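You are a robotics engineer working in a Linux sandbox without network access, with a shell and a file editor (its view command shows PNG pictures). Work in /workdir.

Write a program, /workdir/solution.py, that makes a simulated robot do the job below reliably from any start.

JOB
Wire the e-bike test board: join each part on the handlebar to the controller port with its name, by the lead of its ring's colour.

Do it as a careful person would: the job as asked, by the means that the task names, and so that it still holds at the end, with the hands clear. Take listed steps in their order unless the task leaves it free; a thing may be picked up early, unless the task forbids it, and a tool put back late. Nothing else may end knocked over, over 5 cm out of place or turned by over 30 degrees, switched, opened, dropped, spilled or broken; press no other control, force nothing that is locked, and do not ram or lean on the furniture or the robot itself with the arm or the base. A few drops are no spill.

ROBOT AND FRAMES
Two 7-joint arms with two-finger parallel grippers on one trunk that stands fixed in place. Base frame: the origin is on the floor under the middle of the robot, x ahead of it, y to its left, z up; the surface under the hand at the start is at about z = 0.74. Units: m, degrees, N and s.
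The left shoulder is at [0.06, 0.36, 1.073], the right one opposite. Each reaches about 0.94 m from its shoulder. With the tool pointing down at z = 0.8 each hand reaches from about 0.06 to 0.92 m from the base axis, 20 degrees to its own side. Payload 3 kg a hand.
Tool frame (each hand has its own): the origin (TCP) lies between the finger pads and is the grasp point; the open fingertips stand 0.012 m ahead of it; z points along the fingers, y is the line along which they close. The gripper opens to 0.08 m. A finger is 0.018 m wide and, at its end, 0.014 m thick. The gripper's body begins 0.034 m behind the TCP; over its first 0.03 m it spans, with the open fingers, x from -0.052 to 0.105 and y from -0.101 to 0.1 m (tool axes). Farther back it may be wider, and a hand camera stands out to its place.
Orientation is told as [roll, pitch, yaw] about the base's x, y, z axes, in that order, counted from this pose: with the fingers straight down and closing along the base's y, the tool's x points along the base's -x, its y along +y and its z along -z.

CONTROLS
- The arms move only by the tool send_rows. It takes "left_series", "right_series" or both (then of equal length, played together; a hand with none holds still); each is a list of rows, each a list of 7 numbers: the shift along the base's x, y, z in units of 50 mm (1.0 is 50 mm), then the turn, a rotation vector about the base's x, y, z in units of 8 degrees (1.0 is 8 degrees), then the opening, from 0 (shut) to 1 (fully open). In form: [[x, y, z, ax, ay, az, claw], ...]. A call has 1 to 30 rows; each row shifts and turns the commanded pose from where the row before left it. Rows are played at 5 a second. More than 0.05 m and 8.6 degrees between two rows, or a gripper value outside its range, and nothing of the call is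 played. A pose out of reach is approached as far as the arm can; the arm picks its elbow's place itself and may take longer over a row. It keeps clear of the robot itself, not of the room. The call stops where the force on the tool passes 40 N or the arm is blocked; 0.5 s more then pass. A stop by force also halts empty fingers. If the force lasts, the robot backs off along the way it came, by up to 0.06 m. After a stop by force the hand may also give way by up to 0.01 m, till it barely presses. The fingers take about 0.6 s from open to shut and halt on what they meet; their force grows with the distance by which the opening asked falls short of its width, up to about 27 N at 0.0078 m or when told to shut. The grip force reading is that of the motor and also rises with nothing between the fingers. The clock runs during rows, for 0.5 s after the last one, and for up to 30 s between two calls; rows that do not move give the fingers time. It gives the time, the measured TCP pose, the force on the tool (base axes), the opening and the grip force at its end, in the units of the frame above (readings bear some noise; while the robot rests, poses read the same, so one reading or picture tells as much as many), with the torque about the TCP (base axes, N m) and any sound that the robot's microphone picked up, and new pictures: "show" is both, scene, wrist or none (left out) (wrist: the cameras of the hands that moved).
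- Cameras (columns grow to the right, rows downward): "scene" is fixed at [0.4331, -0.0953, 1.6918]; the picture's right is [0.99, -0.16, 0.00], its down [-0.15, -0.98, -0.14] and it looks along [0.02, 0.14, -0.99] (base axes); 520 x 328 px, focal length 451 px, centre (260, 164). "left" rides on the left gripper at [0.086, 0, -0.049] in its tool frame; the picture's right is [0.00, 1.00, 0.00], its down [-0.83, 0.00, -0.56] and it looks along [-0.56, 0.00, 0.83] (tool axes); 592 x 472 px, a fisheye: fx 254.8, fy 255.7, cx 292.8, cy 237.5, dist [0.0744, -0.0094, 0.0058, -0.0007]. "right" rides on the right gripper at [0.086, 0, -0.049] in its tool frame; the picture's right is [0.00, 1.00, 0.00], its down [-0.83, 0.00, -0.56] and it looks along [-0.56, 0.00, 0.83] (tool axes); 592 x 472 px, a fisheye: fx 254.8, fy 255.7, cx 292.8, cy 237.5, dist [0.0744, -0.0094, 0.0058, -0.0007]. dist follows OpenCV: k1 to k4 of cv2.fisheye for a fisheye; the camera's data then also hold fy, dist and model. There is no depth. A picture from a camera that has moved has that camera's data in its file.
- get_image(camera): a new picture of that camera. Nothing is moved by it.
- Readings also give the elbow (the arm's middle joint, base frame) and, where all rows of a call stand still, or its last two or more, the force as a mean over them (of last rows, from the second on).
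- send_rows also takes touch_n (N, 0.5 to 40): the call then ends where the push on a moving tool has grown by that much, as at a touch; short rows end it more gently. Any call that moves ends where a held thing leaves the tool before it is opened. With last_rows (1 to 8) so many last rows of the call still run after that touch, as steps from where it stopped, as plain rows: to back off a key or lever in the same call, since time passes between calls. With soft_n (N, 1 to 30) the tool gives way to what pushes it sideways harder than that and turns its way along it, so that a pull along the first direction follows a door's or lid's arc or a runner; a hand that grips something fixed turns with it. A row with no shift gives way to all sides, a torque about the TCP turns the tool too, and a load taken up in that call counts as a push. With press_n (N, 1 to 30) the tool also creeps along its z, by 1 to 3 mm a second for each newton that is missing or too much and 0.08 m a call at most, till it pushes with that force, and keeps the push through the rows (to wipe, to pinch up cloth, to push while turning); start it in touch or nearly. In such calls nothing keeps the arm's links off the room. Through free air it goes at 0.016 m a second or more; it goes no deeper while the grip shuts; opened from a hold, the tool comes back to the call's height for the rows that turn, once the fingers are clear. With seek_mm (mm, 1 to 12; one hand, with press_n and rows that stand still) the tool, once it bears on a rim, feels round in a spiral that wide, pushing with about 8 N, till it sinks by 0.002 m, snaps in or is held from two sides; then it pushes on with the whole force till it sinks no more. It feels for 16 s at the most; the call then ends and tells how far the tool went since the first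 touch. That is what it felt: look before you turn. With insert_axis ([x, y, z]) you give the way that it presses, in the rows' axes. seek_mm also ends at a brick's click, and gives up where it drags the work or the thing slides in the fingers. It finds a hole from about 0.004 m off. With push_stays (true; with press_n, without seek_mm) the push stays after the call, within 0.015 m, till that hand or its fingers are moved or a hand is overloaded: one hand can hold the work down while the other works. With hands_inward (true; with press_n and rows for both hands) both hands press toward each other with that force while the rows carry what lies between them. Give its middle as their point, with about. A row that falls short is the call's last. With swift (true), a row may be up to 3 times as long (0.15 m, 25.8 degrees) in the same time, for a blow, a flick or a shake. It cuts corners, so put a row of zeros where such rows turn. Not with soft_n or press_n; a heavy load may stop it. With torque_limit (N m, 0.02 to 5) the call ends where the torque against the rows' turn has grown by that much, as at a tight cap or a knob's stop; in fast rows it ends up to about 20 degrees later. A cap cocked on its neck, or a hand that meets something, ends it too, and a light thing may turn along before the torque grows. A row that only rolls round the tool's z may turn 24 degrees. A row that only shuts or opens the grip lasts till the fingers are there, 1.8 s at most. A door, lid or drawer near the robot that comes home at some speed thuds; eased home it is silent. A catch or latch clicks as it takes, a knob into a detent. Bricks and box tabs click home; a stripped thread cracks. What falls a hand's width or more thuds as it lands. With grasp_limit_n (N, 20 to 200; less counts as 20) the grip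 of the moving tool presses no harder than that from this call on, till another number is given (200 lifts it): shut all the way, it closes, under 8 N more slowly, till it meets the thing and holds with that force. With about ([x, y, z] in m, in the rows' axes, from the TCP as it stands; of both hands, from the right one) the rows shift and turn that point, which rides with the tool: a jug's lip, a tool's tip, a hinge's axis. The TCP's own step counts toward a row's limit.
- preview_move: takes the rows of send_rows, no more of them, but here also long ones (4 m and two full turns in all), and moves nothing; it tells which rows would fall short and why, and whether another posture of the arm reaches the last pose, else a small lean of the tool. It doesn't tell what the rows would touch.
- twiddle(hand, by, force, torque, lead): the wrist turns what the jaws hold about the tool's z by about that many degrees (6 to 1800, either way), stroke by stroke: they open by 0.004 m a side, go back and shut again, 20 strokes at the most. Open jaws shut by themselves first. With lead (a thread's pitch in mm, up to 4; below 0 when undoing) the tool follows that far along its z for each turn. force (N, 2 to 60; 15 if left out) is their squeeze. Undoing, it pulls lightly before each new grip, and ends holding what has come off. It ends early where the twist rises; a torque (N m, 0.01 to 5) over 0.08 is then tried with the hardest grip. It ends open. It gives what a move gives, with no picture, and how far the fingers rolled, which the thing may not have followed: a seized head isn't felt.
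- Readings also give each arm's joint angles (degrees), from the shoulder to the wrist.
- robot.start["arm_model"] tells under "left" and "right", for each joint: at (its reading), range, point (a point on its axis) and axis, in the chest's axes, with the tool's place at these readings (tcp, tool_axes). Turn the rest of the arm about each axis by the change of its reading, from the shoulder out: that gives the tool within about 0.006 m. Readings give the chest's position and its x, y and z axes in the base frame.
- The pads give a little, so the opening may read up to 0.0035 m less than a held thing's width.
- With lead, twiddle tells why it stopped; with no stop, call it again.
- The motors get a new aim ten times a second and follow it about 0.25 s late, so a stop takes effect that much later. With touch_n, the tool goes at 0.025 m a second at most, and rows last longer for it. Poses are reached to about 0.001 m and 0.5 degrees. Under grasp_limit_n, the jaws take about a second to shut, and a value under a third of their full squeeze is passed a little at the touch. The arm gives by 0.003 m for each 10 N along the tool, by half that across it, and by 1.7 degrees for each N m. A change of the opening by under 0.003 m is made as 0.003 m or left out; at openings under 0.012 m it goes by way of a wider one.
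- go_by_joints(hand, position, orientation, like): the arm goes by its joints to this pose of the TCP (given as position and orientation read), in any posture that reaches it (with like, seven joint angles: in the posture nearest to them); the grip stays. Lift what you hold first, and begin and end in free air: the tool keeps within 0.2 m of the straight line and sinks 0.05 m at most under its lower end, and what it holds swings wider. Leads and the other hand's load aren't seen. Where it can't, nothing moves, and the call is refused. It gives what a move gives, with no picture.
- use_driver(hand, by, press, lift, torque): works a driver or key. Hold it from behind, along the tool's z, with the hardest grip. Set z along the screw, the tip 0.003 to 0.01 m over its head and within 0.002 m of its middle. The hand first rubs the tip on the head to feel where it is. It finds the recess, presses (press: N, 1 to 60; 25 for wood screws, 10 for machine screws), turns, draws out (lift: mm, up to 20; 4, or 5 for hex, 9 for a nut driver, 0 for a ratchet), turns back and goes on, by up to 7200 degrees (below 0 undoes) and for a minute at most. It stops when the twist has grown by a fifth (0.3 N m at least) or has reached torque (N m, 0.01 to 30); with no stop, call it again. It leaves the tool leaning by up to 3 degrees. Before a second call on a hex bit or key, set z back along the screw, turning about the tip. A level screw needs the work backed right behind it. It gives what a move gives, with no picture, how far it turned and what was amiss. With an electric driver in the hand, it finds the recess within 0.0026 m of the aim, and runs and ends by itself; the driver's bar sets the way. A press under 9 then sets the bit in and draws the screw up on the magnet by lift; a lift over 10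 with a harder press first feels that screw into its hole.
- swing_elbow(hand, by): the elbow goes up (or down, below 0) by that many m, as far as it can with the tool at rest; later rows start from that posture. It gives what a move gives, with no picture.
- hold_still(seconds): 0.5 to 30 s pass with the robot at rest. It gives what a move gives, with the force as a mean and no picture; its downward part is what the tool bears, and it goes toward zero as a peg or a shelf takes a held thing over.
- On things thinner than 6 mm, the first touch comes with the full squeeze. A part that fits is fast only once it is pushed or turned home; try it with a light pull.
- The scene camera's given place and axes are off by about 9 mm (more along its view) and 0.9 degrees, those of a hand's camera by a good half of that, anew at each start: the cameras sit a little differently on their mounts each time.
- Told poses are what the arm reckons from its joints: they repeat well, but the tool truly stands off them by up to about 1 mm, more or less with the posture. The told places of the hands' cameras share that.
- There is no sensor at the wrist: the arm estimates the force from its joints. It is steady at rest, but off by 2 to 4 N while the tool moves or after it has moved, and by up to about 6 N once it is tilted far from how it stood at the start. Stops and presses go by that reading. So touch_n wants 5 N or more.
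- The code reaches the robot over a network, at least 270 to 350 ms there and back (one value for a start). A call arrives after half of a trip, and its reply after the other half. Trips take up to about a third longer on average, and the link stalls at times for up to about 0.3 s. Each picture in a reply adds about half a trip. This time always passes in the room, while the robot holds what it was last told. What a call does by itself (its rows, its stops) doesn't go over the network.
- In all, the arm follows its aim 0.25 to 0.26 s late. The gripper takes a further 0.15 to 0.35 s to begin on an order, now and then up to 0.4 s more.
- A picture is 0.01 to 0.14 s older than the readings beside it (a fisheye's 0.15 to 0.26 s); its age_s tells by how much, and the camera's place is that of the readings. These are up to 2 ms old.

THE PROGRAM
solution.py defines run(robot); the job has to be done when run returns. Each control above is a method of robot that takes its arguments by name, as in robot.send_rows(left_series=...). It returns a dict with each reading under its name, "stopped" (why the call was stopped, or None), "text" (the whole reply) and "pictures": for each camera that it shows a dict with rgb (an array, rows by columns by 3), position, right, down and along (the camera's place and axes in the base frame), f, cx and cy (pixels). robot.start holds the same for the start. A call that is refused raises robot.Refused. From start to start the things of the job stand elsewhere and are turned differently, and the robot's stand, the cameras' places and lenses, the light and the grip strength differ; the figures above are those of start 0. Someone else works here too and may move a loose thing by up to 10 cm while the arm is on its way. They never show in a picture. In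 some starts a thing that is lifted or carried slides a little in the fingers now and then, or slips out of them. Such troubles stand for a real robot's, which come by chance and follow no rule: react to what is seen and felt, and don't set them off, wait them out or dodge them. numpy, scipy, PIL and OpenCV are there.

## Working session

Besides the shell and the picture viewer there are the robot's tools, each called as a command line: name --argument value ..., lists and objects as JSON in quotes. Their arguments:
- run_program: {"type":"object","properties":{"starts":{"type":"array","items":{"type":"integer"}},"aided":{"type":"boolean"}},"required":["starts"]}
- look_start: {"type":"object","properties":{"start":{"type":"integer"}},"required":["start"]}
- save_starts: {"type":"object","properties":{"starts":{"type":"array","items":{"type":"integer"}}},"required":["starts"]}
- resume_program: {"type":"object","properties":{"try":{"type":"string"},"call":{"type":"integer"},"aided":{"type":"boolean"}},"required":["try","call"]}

Start 0 reads:
t: 0.0
left_position: [0.4996, 0.2186, 1.0238]
left_orientation: [0.0, 0.0, 0.0]
left_ft_force: [0.0, 0.0, 0.0]
left_torque: [0.0, 0.0, 0.0]
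left_gripper_width: 0.08
left_gripper_force: 0.1
left_joint angles: [11.1, -11.4, 6.6, 138.8, 1.6, 52.6, 16.5]
left_elbow: [0.0759, 0.3469, 1.3989]
right_position: [0.6184, -0.3063, 1.0425]
right_orientation: [0.0, 0.1, 0.0]
right_ft_force: [0.0, 0.0, 0.0]
right_torque: [0.0, 0.0, 0.0]
right_gripper_width: 0.08
right_gripper_force: 0.2
right_joint angles: [5.5, 3.9, 0.0, 118.0, 0.0, 58.2, 5.5]
right_elbow: [0.1629, -0.35, 1.383]
chest position: [0.0001, 0.0001, 1.073]
chest axes: [[1.0, 0.0, 0.0], [0.0, 1.0, 0.0], [0.0, 0.0, 1.0]]
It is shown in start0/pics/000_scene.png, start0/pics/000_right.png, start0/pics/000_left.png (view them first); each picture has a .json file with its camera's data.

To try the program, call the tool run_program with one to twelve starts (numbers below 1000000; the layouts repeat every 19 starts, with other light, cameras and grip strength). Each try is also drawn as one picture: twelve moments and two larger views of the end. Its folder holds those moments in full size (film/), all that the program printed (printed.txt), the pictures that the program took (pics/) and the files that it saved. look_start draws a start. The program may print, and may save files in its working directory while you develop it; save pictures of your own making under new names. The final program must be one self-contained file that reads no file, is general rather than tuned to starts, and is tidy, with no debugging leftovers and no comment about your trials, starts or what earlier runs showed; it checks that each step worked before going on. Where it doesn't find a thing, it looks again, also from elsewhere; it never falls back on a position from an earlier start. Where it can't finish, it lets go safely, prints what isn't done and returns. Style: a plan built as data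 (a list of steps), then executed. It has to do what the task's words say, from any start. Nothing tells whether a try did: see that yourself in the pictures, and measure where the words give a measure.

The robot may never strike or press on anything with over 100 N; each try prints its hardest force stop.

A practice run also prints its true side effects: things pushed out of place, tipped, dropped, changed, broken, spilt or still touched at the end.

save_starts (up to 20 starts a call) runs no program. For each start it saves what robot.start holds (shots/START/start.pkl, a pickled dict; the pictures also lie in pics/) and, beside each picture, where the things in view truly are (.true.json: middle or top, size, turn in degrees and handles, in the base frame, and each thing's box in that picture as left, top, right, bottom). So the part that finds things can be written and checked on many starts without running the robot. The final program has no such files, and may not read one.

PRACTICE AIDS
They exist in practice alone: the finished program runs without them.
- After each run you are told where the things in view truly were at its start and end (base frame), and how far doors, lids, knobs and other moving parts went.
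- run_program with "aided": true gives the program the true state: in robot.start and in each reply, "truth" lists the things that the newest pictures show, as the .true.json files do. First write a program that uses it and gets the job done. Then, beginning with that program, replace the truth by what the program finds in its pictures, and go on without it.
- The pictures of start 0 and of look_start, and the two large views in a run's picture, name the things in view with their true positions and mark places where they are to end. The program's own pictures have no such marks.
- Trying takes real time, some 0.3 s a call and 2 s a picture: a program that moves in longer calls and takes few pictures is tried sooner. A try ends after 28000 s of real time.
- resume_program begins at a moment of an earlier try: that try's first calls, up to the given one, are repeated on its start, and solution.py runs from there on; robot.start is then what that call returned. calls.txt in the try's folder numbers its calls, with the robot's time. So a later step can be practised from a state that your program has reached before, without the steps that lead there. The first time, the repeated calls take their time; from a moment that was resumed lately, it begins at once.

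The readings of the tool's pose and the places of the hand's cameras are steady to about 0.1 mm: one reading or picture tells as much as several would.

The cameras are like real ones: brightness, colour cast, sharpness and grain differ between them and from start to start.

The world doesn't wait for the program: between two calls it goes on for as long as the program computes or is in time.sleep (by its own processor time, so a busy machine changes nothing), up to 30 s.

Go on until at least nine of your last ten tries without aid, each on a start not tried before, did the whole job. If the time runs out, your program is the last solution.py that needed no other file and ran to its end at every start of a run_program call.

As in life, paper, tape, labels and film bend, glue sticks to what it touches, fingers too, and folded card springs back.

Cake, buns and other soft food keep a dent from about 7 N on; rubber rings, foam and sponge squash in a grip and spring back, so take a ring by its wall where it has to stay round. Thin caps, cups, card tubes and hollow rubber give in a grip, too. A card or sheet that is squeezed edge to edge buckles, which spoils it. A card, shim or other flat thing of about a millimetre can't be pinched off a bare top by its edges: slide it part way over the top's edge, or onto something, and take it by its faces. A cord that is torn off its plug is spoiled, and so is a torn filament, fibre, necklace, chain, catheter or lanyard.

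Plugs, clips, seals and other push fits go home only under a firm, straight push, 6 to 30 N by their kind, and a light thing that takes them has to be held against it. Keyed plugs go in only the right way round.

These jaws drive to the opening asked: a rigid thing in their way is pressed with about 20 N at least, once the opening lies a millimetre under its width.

```bash
cd /workdir; ls -laR . | head -50; cat start0/pics/*.json; nproc; free -g; python3 -c "import cv2, scipy, numpy; print(cv2.__version__, scipy.__version__, numpy.__version__)"; python3 --version; pip list 2>/dev/null
```

```text
.:
total 16
drwxr-xr-x  4 agent agent 4096 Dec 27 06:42 .
drwxr-xr-x 22 root  root  4096 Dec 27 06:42 ..
drwxr-xr-x  2 agent agent 4096 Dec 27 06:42 pics
drwxr-xr-x  3 agent agent 4096 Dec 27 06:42 start0

./pics:
total 8
drwxr-xr-x 2 agent agent 4096 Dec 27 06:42 .
drwxr-xr-x 4 agent agent 4096 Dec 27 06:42 ..

./start0:
total 12
drwxr-xr-x 3 agent agent 4096 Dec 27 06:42 .
drwxr-xr-x 4 agent agent 4096 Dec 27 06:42 ..
drwxr-xr-x 2 agent agent 4096 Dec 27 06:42 pics

./start0/pics:
total 1188
drwxr-xr-x 2 agent agent   4096 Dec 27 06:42 .
drwxr-xr-x 3 agent agent   4096 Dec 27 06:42 ..
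-rw-r--r-- 1 agent agent    272 Jan  1  1970 000_left.json
-rw-r--r-- 1 agent agent 458173 Jan  1  1970 000_left.png
-rw-r--r-- 1 agent agent    271 Jan  1  1970 000_right.json
-rw-r--r-- 1 agent agent 421694 Jan  1  1970 000_right.png
-rw-r--r-- 1 agent agent    199 Jan  1  1970 000_scene.json
-rw-r--r-- 1 agent agent 315042 Jan  1  1970 000_scene.png
{"position": [0.4139, 0.2183, 1.0731], "right": [0.0003, 1.0, 0.0008], "down": [0.8266, -0.0007, 0.5628], "along": [0.5628, 0.0005, -0.8266], "f": 254.8, "cx": 292.8, "cy": 237.5, "fy": 255.7, "dist": [0.0744, -0.0094, 0.0058, -0.0007], "model": "fisheye", "age_s": 0.188}{"position": [0.5327, -0.306, 1.0913], "right": [-0.0009, 1.0, 0.0003], "down": [0.8272, 0.0006, 0.5619], "along": [0.5618, 0.0008, -0.8272], "f": 254.8, "cx": 292.8, "cy": 237.5, "fy": 255.7, "dist": [0.0744, -0.0094, 0.0058, -0.0007], "model": "fisheye", "age_s": 0.18}{"position": [0.4331, -0.0953, 1.6918], "right": [0.9879, -0.1551, 0.0], "down": [-0.1535, -0.9777, -0.1433], "along": [0.0222, 0.1416, -0.9897], "f": 450.6, "cx": 260.0, "cy": 164.0, "age_s": 0.068}2
               total        used        free      shared  buff/cache   available
Mem:               3           0           3           0           0           3
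Swap:              0           0           0
4.12.0 1.16.1 2.3.5
Python 3.13.15
```

View /workdir/start0/pics/000_scene.png

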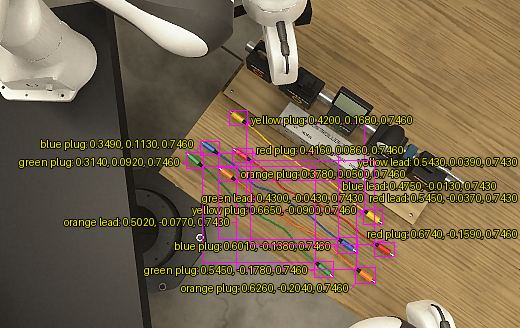

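View /workdir/start0/pics/000_right.png

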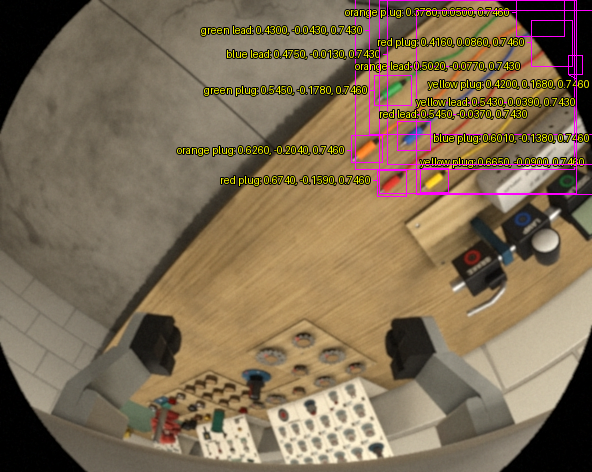

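View /workdir/start0/pics/000_left.png

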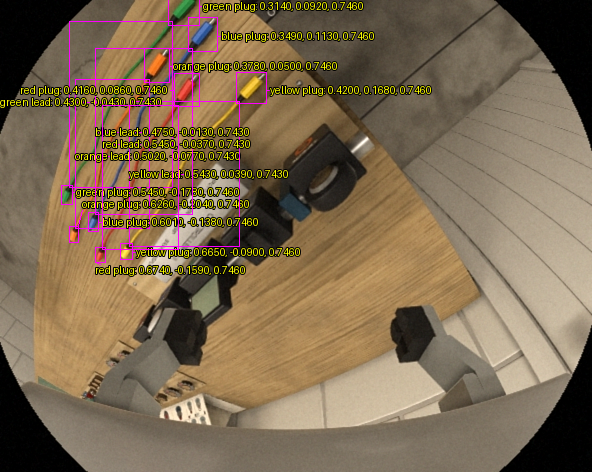

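save_starts --starts '[0,1,2,3,4,5,6,7,8,9,10,11,12,13,14,15,16,17,18]'

```text
shots/0: start.pkl, pics/000_scene.true.json, pics/000_right.true.json, pics/000_left.true.json
shots/1: start.pkl, pics/000_scene.true.json, pics/000_right.true.json, pics/000_left.true.json
shots/2: start.pkl, pics/000_scene.true.json, pics/000_right.true.json, pics/000_left.true.json
shots/3: start.pkl, pics/000_scene.true.json, pics/000_right.true.json, pics/000_left.true.json
shots/4: start.pkl, pics/000_scene.true.json, pics/000_right.true.json, pics/000_left.true.json
shots/5: start.pkl, pics/000_scene.true.json, pics/000_right.true.json, pics/000_left.true.json
shots/6: start.pkl, pics/000_scene.true.json, pics/000_right.true.json, pics/000_left.true.json
shots/7: start.pkl, pics/000_scene.true.json, pics/000_right.true.json, pics/000_left.true.json
shots/8: start.pkl, pics/000_scene.true.json, pics/000_right.true.json, pics/000_left.true.json
shots/9: start.pkl, pics/000_scene.true.json, pics/000_right.true.json, pics/000_left.true.json
shots/10: start.pkl, pics/000_scene.true.json, pics/000_right.true.json, pics/000_left.true.json
shots/11: start.pkl, pics/000_scene.true.json, pics/000_right.true.json, pics/000_left.true.json
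shots/12: start.pkl, pics/000_scene.true.json, pics/000_right.true.json, pics/000_left.true.json
shots/13: start.pkl, pics/000_scene.true.json, pics/000_right.true.json, pics/000_left.true.json
shots/14: start.pkl, pics/000_scene.true.json, pics/000_right.true.json, pics/000_left.true.json
shots/15: start.pkl, pics/000_scene.true.json, pics/000_right.true.json, pics/000_left.true.json
shots/16: start.pkl, pics/000_scene.true.json, pics/000_right.true.json, pics/000_left.true.json
shots/17: start.pkl, pics/000_scene.true.json, pics/000_right.true.json, pics/000_left.true.json
shots/18: start.pkl, pics/000_scene.true.json, pics/000_right.true.json, pics/000_left.true.json
```

```bash
cd /workdir; ls -R shots/0; for f in shots/0/pics/*.true.json; do echo $f; cat $f; echo; done; python3 -c "
import pickle
d=pickle.load(open('shots/0/start.pkl','rb'))
for k,v in d.items():
    if k!='pictures': print(k, ':', v)
for k,v in d['pictures'].items():
    print(k,{a:(b.shape if a=='rgb' else b) for a,b in v.items()})
"
```

```text
shots/0:
pics
start.pkl

shots/0/pics:
000_left.json
000_left.png
000_left.true.json
000_right.json
000_right.png
000_right.true.json
000_scene.json
000_scene.png
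000_scene.true.json
shots/0/pics/000_left.true.json
{"time_s": 0.0, "things": [{"name": "orange lead", "centre": [0.502, -0.077, 0.743], "corners": [[0.393, 0.035, 0.746], [0.611, -0.189, 0.746], [0.611, -0.189, 0.746], [0.393, 0.035, 0.746]], "top_z": 0.746, "box": [75, 79, 149, 228]}, {"name": "orange plug", "centre": [0.378, 0.05, 0.746], "size": [0.013, 0.013, 0.048], "yaw": 44.0, "tilt": 90, "foot_top_z": [0.739, 0.753], "box": [144, 48, 169, 82]}, {"name": "orange plug", "centre": [0.626, -0.204, 0.746], "size": [0.013, 0.013, 0.048], "yaw": -136.0, "tilt": 90, "foot_top_z": [0.74, 0.753], "box": [69, 226, 78, 242]}, {"name": "yellow lead", "centre": [0.543, 0.039, 0.743], "corners": [[0.435, 0.153, 0.746], [0.65, -0.074, 0.746], [0.65, -0.074, 0.746], [0.435, 0.153, 0.746]], "top_z": 0.746, "box": [129, 101, 239, 246]}, {"name": "yellow plug", "centre": [0.42, 0.168, 0.746], "size": [0.013, 0.013, 0.048], "yaw": 43.0, "tilt": 90, "foot_top_z": [0.739, 0.753], "box": [236, 72, 266, 103]}, {"name": "yellow plug", "centre": [0.665, -0.09, 0.746], "size": [0.013, 0.013, 0.048], "yaw": -137.0, "tilt": 90, "foot_top_z": [0.74, 0.753], "box": [120, 243, 132, 259]}, {"name": "green lead", "centre": [0.43, -0.043, 0.743], "corners": [[0.531, -0.162, 0.746], [0.531, -0.162, 0.746], [0.328, 0.075, 0.746], [0.328, 0.075, 0.746]], "top_z": 0.746, "box": [69, 21, 172, 187]}, {"name": "green plug", "centre": [0.314, 0.092, 0.746], "size": [0.013, 0.013, 0.048], "yaw": 40.0, "tilt": 90, "foot_top_z": [0.739, 0.753], "box": [168, -9, 199, 25]}, {"name": "green plug", "centre": [0.545, -0.178, 0.746], "size": [0.013, 0.013, 0.048], "yaw": -140.0, "tilt": 90, "foot_top_z": [0.74, 0.753], "box": [61, 185, 72, 204]}, {"name": "blue lead", "centre": [0.475, -0.013, 0.743], "corners": [[0.365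, 0.097, 0.746], [0.586, -0.123, 0.746], [0.586, -0.123, 0.746], [0.365, 0.097, 0.746]], "top_z": 0.746, "box": [95, 48, 192, 214]}, {"name": "blue plug", "centre": [0.349, 0.113, 0.746], "size": [0.013, 0.013, 0.048], "yaw": 45.0, "tilt": 90, "foot_top_z": [0.74, 0.753], "box": [188, 17, 217, 51]}, {"name": "blue plug", "centre": [0.601, -0.138, 0.746], "size": [0.013, 0.013, 0.048], "yaw": -135.0, "tilt": 90, "foot_top_z": [0.74, 0.753], "box": [88, 212, 98, 231]}, {"name": "red lead", "centre": [0.545, -0.037, 0.743], "corners": [[0.432, 0.071, 0.746], [0.658, -0.144, 0.746], [0.658, -0.144, 0.746], [0.432, 0.071, 0.746]], "top_z": 0.746, "box": [102, 105, 178, 249]}, {"name": "red plug", "centre": [0.416, 0.086, 0.746], "size": [0.013, 0.013, 0.048], "yaw": 47.0, "tilt": 90, "foot_top_z": [0.74, 0.753], "box": [174, 73, 199, 106]}, {"name": "red plug", "centre": [0.674, -0.159, 0.746], "size": [0.013, 0.013, 0.048], "yaw": -133.0, "tilt": 90, "foot_top_z": [0.74, 0.753], "box": [95, 247, 105, 262]}]}
shots/0/pics/000_right.true.json
{"time_s": 0.0, "things": [{"name": "orange lead", "centre": [0.502, -0.077, 0.743], "corners": [[0.393, 0.035, 0.746], [0.611, -0.189, 0.746], [0.611, -0.189, 0.746], [0.393, 0.035, 0.746]], "top_z": 0.746, "box": [355, -33, 574, 169]}, {"name": "orange plug", "centre": [0.378, 0.05, 0.746], "size": [0.013, 0.013, 0.048], "yaw": 44.0, "tilt": 90, "foot_top_z": [0.739, 0.753], "box": [516, -12, 564, 36]}, {"name": "orange plug", "centre": [0.626, -0.204, 0.746], "size": [0.013, 0.013, 0.048], "yaw": -136.0, "tilt": 90, "foot_top_z": [0.74, 0.753], "box": [351, 135, 382, 162]}, {"name": "yellow lead", "centre": [0.543, 0.039, 0.743], "corners": [[0.435, 0.153, 0.746], [0.65, -0.074, 0.746], [0.65, -0.074, 0.746], [0.435, 0.153, 0.746]], "top_z":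 0.746, "box": [416, 10, 601, 194]}, {"name": "yellow plug", "centre": [0.42, 0.168, 0.746], "size": [0.013, 0.013, 0.048], "yaw": 43.0, "tilt": 90, "foot_top_z": [0.739, 0.753], "box": [568, 55, 582, 74]}, {"name": "yellow plug", "centre": [0.665, -0.09, 0.746], "size": [0.013, 0.013, 0.048], "yaw": -137.0, "tilt": 90, "foot_top_z": [0.74, 0.753], "box": [420, 168, 448, 192]}, {"name": "green lead", "centre": [0.43, -0.043, 0.743], "corners": [[0.531, -0.162, 0.746], [0.531, -0.162, 0.746], [0.328, 0.075, 0.746], [0.328, 0.075, 0.746]], "top_z": 0.746, "box": [369, -70, 598, 134]}, {"name": "green plug", "centre": [0.314, 0.092, 0.746], "size": [0.013, 0.013, 0.048], "yaw": 40.0, "tilt": 90, "foot_top_z": [0.739, 0.753]}, {"name": "green plug", "centre": [0.545, -0.178, 0.746], "size": [0.013, 0.013, 0.048], "yaw": -140.0, "tilt": 90, "foot_top_z": [0.74, 0.753], "box": [374, 75, 411, 105]}, {"name": "blue lead", "centre": [0.475, -0.013, 0.743], "corners": [[0.365, 0.097, 0.746], [0.586, -0.123, 0.746], [0.586, -0.123, 0.746], [0.365, 0.097, 0.746]], "top_z": 0.746, "box": [387, -47, 603, 164]}, {"name": "blue plug", "centre": [0.349, 0.113, 0.746], "size": [0.013, 0.013, 0.048], "yaw": 45.0, "tilt": 90, "foot_top_z": [0.74, 0.753]}, {"name": "blue plug", "centre": [0.601, -0.138, 0.746], "size": [0.013, 0.013, 0.048], "yaw": -135.0, "tilt": 90, "foot_top_z": [0.74, 0.753], "box": [397, 121, 430, 150]}, {"name": "red lead", "centre": [0.545, -0.037, 0.743], "corners": [[0.432, 0.071, 0.746], [0.658, -0.144, 0.746], [0.658, -0.144, 0.746], [0.432, 0.071, 0.746]], "top_z": 0.746, "box": [379, 0, 576, 193]}, {"name": "red plug", "centre": [0.416, 0.086, 0.746], "size": [0.013, 0.013, 0.048], "yaw": 47.0, "tilt": 90, "foot_top_z": [0.74, 0.753], "box": [531, 20, 572, 66]},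 {"name": "red plug", "centre": [0.674, -0.159, 0.746], "size": [0.013, 0.013, 0.048], "yaw": -133.0, "tilt": 90, "foot_top_z": [0.74, 0.753], "box": [377, 170, 406, 196]}]}
shots/0/pics/000_scene.true.json
{"time_s": 0.0, "things": [{"name": "orange lead", "centre": [0.502, -0.077, 0.743], "corners": [[0.393, 0.035, 0.746], [0.611, -0.189, 0.746], [0.611, -0.189, 0.746], [0.393, 0.035, 0.746]], "top_z": 0.746, "box": [236, 180, 356, 269]}, {"name": "orange plug", "centre": [0.378, 0.05, 0.746], "size": [0.013, 0.013, 0.048], "yaw": 44.0, "tilt": 90, "foot_top_z": [0.739, 0.753], "box": [218, 167, 237, 181]}, {"name": "orange plug", "centre": [0.626, -0.204, 0.746], "size": [0.013, 0.013, 0.048], "yaw": -136.0, "tilt": 90, "foot_top_z": [0.74, 0.753], "box": [355, 267, 375, 283]}, {"name": "yellow lead", "centre": [0.543, 0.039, 0.743], "corners": [[0.435, 0.153, 0.746], [0.65, -0.074, 0.746], [0.65, -0.074, 0.746], [0.435, 0.153, 0.746]], "top_z": 0.746, "box": [246, 123, 364, 210]}, {"name": "yellow plug", "centre": [0.42, 0.168, 0.746], "size": [0.013, 0.013, 0.048], "yaw": 43.0, "tilt": 90, "foot_top_z": [0.739, 0.753], "box": [229, 110, 247, 125]}, {"name": "yellow plug", "centre": [0.665, -0.09, 0.746], "size": [0.013, 0.013, 0.048], "yaw": -137.0, "tilt": 90, "foot_top_z": [0.74, 0.753], "box": [363, 209, 382, 224]}, {"name": "green lead", "centre": [0.43, -0.043, 0.743], "corners": [[0.531, -0.162, 0.746], [0.531, -0.162, 0.746], [0.328, 0.075, 0.746], [0.328, 0.075, 0.746]], "top_z": 0.746, "box": [202, 166, 315, 262]}, {"name": "green plug", "centre": [0.314, 0.092, 0.746], "size": [0.013, 0.013, 0.048], "yaw": 40.0, "tilt": 90, "foot_top_z": [0.739, 0.753], "box": [186, 152, 203, 168]}, {"name": "green plug", "centre": [0.545, -0.178, 0.746], "size": [0.013, 0.013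, 0.048], "yaw": -140.0, "tilt": 90, "foot_top_z": [0.74, 0.753], "box": [314, 261, 333, 277]}, {"name": "blue lead", "centre": [0.475, -0.013, 0.743], "corners": [[0.365, 0.097, 0.746], [0.586, -0.123, 0.746], [0.586, -0.123, 0.746], [0.365, 0.097, 0.746]], "top_z": 0.746, "box": [218, 153, 338, 239]}, {"name": "blue plug", "centre": [0.349, 0.113, 0.746], "size": [0.013, 0.013, 0.048], "yaw": 45.0, "tilt": 90, "foot_top_z": [0.74, 0.753], "box": [200, 141, 219, 155]}, {"name": "blue plug", "centre": [0.601, -0.138, 0.746], "size": [0.013, 0.013, 0.048], "yaw": -135.0, "tilt": 90, "foot_top_z": [0.74, 0.753], "box": [337, 237, 357, 253]}, {"name": "red lead", "centre": [0.545, -0.037, 0.743], "corners": [[0.432, 0.071, 0.746], [0.658, -0.144, 0.746], [0.658, -0.144, 0.746], [0.432, 0.071, 0.746]], "top_z": 0.746, "box": [250, 160, 374, 244]}, {"name": "red plug", "centre": [0.416, 0.086, 0.746], "size": [0.013, 0.013, 0.048], "yaw": 47.0, "tilt": 90, "foot_top_z": [0.74, 0.753], "box": [232, 148, 252, 162]}, {"name": "red plug", "centre": [0.674, -0.159, 0.746], "size": [0.013, 0.013, 0.048], "yaw": -133.0, "tilt": 90, "foot_top_z": [0.74, 0.753], "box": [374, 242, 394, 256]}]}
stopped : None
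text : t: 0.0
left_position: [0.4996, 0.2186, 1.0238]
left_orientation: [0.0, 0.0, 0.0]
left_ft_force: [0.0, 0.0, 0.0]
left_torque: [0.0, 0.0, 0.0]
left_gripper_width: 0.08
left_gripper_force: 0.1
left_joint angles: [11.1, -11.4, 6.6, 138.8, 1.6, 52.6, 16.5]
left_elbow: [0.0759, 0.3469, 1.3989]
right_position: [0.6184, -0.3063, 1.0425]
right_orientation: [0.0, 0.1, 0.0]
right_ft_force: [0.0, 0.0, 0.0]
right_torque: [0.0, 0.0, 0.0]
right_gripper_width: 0.08
right_gripper_force: 0.2
right_joint angles: [5.5, 3.9, 0.0, 118.0, 0.0, 58.2, 5.5]
right_elbow: [0.1629, -0.35, 1.383]
chest position: [0.0001, 0.0001, 1.073]
chest axes: [[1.0, 0.0, 0.0], [0.0, 1.0, 0.0], [0.0, 0.0, 1.0]]
t : 0.0
left_position : [0.4996, 0.2186, 1.0238]
left_orientation : [0.0, 0.0, 0.0]
left_ft_force : [0.0, 0.0, 0.0]
left_torque : [0.0, 0.0, 0.0]
left_gripper_width : 0.08
left_gripper_force : 0.1
left_joint angles : [11.1, -11.4, 6.6, 138.8, 1.6, 52.6, 16.5]
left_elbow : [0.0759, 0.3469, 1.3989]
right_position : [0.6184, -0.3063, 1.0425]
right_orientation : [0.0, 0.1, 0.0]
right_ft_force : [0.0, 0.0, 0.0]
right_torque : [0.0, 0.0, 0.0]
right_gripper_width : 0.08
right_gripper_force : 0.2
right_joint angles : [5.5, 3.9, 0.0, 118.0, 0.0, 58.2, 5.5]
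right_elbow : [0.1629, -0.35, 1.383]
chest position : [0.0001, 0.0001, 1.073]
chest axes : [[1.0, 0.0, 0.0], [0.0, 1.0, 0.0], [0.0, 0.0, 1.0]]
arm_model : {'left': {'at': [11.12, -11.37, 6.56, 138.77, 1.64, 52.57, 16.52], 'range': [[-164.0, 164.0], [-99.0, 99.0], [-164.0, 164.0], [6.0, 174.0], [-164.0, 164.0], [-33.0, 179.0], [-209.0, 119.0]], 'point': [[0.06, 0.36, 0.0], [0.06, 0.36, 0.0], [-0.0012, 0.372, 0.3098], [0.0759, 0.3473, 0.326], [0.4154, 0.2438, 0.1579], [0.4154, 0.2438, 0.1579], [0.4997, 0.2187, 0.0508]], 'axis': [[0.0, 0.0, -1.0], [0.1929, 0.9812, 0.0], [0.1935, -0.038, -0.9804], [0.3016, 0.9532, 0.0225], [-0.7609, 0.2264, 0.6082], [0.2851, 0.9585, -0.0001], [0.0005, 0.0, 1.0]], 'slides': [False, False, False, False, False, False, False], 'tcp': [0.4997, 0.2187, -0.0492], 'tool_axes': [[-1.0, 0.0007, 0.0005], [0.0007, 1.0, 0.0], [-0.0005, 0.0, -1.0]]}, 'right': {'at': [5.46, 3.87, 0.04, 118.05, -0.03, 58.17, 5.5], 'range': [[-164.0, 164.0], [-99.0, 99.0], [-164.0, 164.0], [6.0, 174.0], [-164.0, 164.0], [-33.0, 179.0], [-209.0, 119.0]], 'point': [[0.06, -0.36, 0.0], [0.06, -0.36, 0.0], [0.0812, -0.358, 0.3153], [0.1632, -0.3501, 0.3097], [0.531, -0.3147, 0.1767], [0.531, -0.3147, 0.1767], [0.6185, -0.3063, 0.0695]], 'axis': [[0.0, 0.0, 1.0], [-0.0951, 0.9955, 0.0], [0.0672, 0.0064, 0.9977], [-0.0958, 0.9954, 0.0], [0.8449, 0.0813, -0.5288], [-0.0961, 0.9954, -0.0004], [-0.0015, -0.0006, -1.0]], 'slides': [False, False, False, False, False, False, False], 'tcp': [0.6183, -0.3063, -0.0305], 'tool_axes': [[-1.0, -0.0003, 0.0015], [-0.0003, 1.0, -0.0006], [-0.0015, -0.0006, -1.0]]}}
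scene {'position': array([ 0.4331, -0.0953,  1.6918]), 'right': array([ 0.9879, -0.1551,  0.    ]), 'down': array([-0.1535, -0.9777, -0.1433]), 'along': array([ 0.0222,  0.1416, -0.9897]), 'f': 450.6, 'cx': 260.0, 'cy': 164.0, 'age_s': 0.068, 'rgb': (328, 520, 3)}
right {'position': array([ 0.5327, -0.306 ,  1.0913]), 'right': array([-9.e-04,  1.e+00,  3.e-04]), 'down': array([8.272e-01, 6.000e-04, 5.619e-01]), 'along': array([ 5.618e-01,  8.000e-04, -8.272e-01]), 'f': 254.8, 'cx': 292.8, 'cy': 237.5, 'fy': 255.7, 'dist': array([ 0.0744, -0.0094,  0.0058, -0.0007]), 'model': 'fisheye', 'age_s': 0.18, 'rgb': (472, 592, 3)}
left {'position': array([0.4139, 0.2183, 1.0731]), 'right': array([3.e-04, 1.e+00, 8.e-04]), 'down': array([ 8.266e-01, -7.000e-04,  5.628e-01]), 'along': array([ 5.628e-01,  5.000e-04, -8.266e-01]), 'f': 254.8, 'cx': 292.8, 'cy': 237.5, 'fy': 255.7, 'dist': array([ 0.0744, -0.0094,  0.0058, -0.0007]), 'model': 'fisheye', 'age_s': 0.188, 'rgb': (472, 592, 3)}
```

```bash
cd /workdir; mkdir -p v; cat > mont.py <<'E'
import pickle, numpy as np, cv2, sys
def load(s): return pickle.load(open(f'shots/{s}/start.pkl','rb'))
ims=[load(s)['pictures']['scene']['rgb'] for s in range(19)]
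ims.append(np.zeros_like(ims[0]))
for i,im in enumerate(ims):
    ims[i]=im=im.copy(); cv2.putText(im,str(i),(5,20),0,0.7,(255,255,0),2)
for k,(a,b) in enumerate([(0,9),(9,18)]):
    sub=ims[a:b]
    M=np.vstack([np.hstack(sub[i:i+3]) for i in range(0,9,3)])
    cv2.imwrite(f'v/scenes{k}.png',M[:,:,::-1])
d=load(0)
for c in ['scene','left','right']:
    cv2.imwrite(f'v/s0_{c}.png',cv2.resize(d['pictures'][c]['rgb'],None,fx=2.5,fy=2.5,interpolation=cv2.INTER_CUBIC)[:,:,::-1])
E
python3 mont.py
```

```text
(no output)
```

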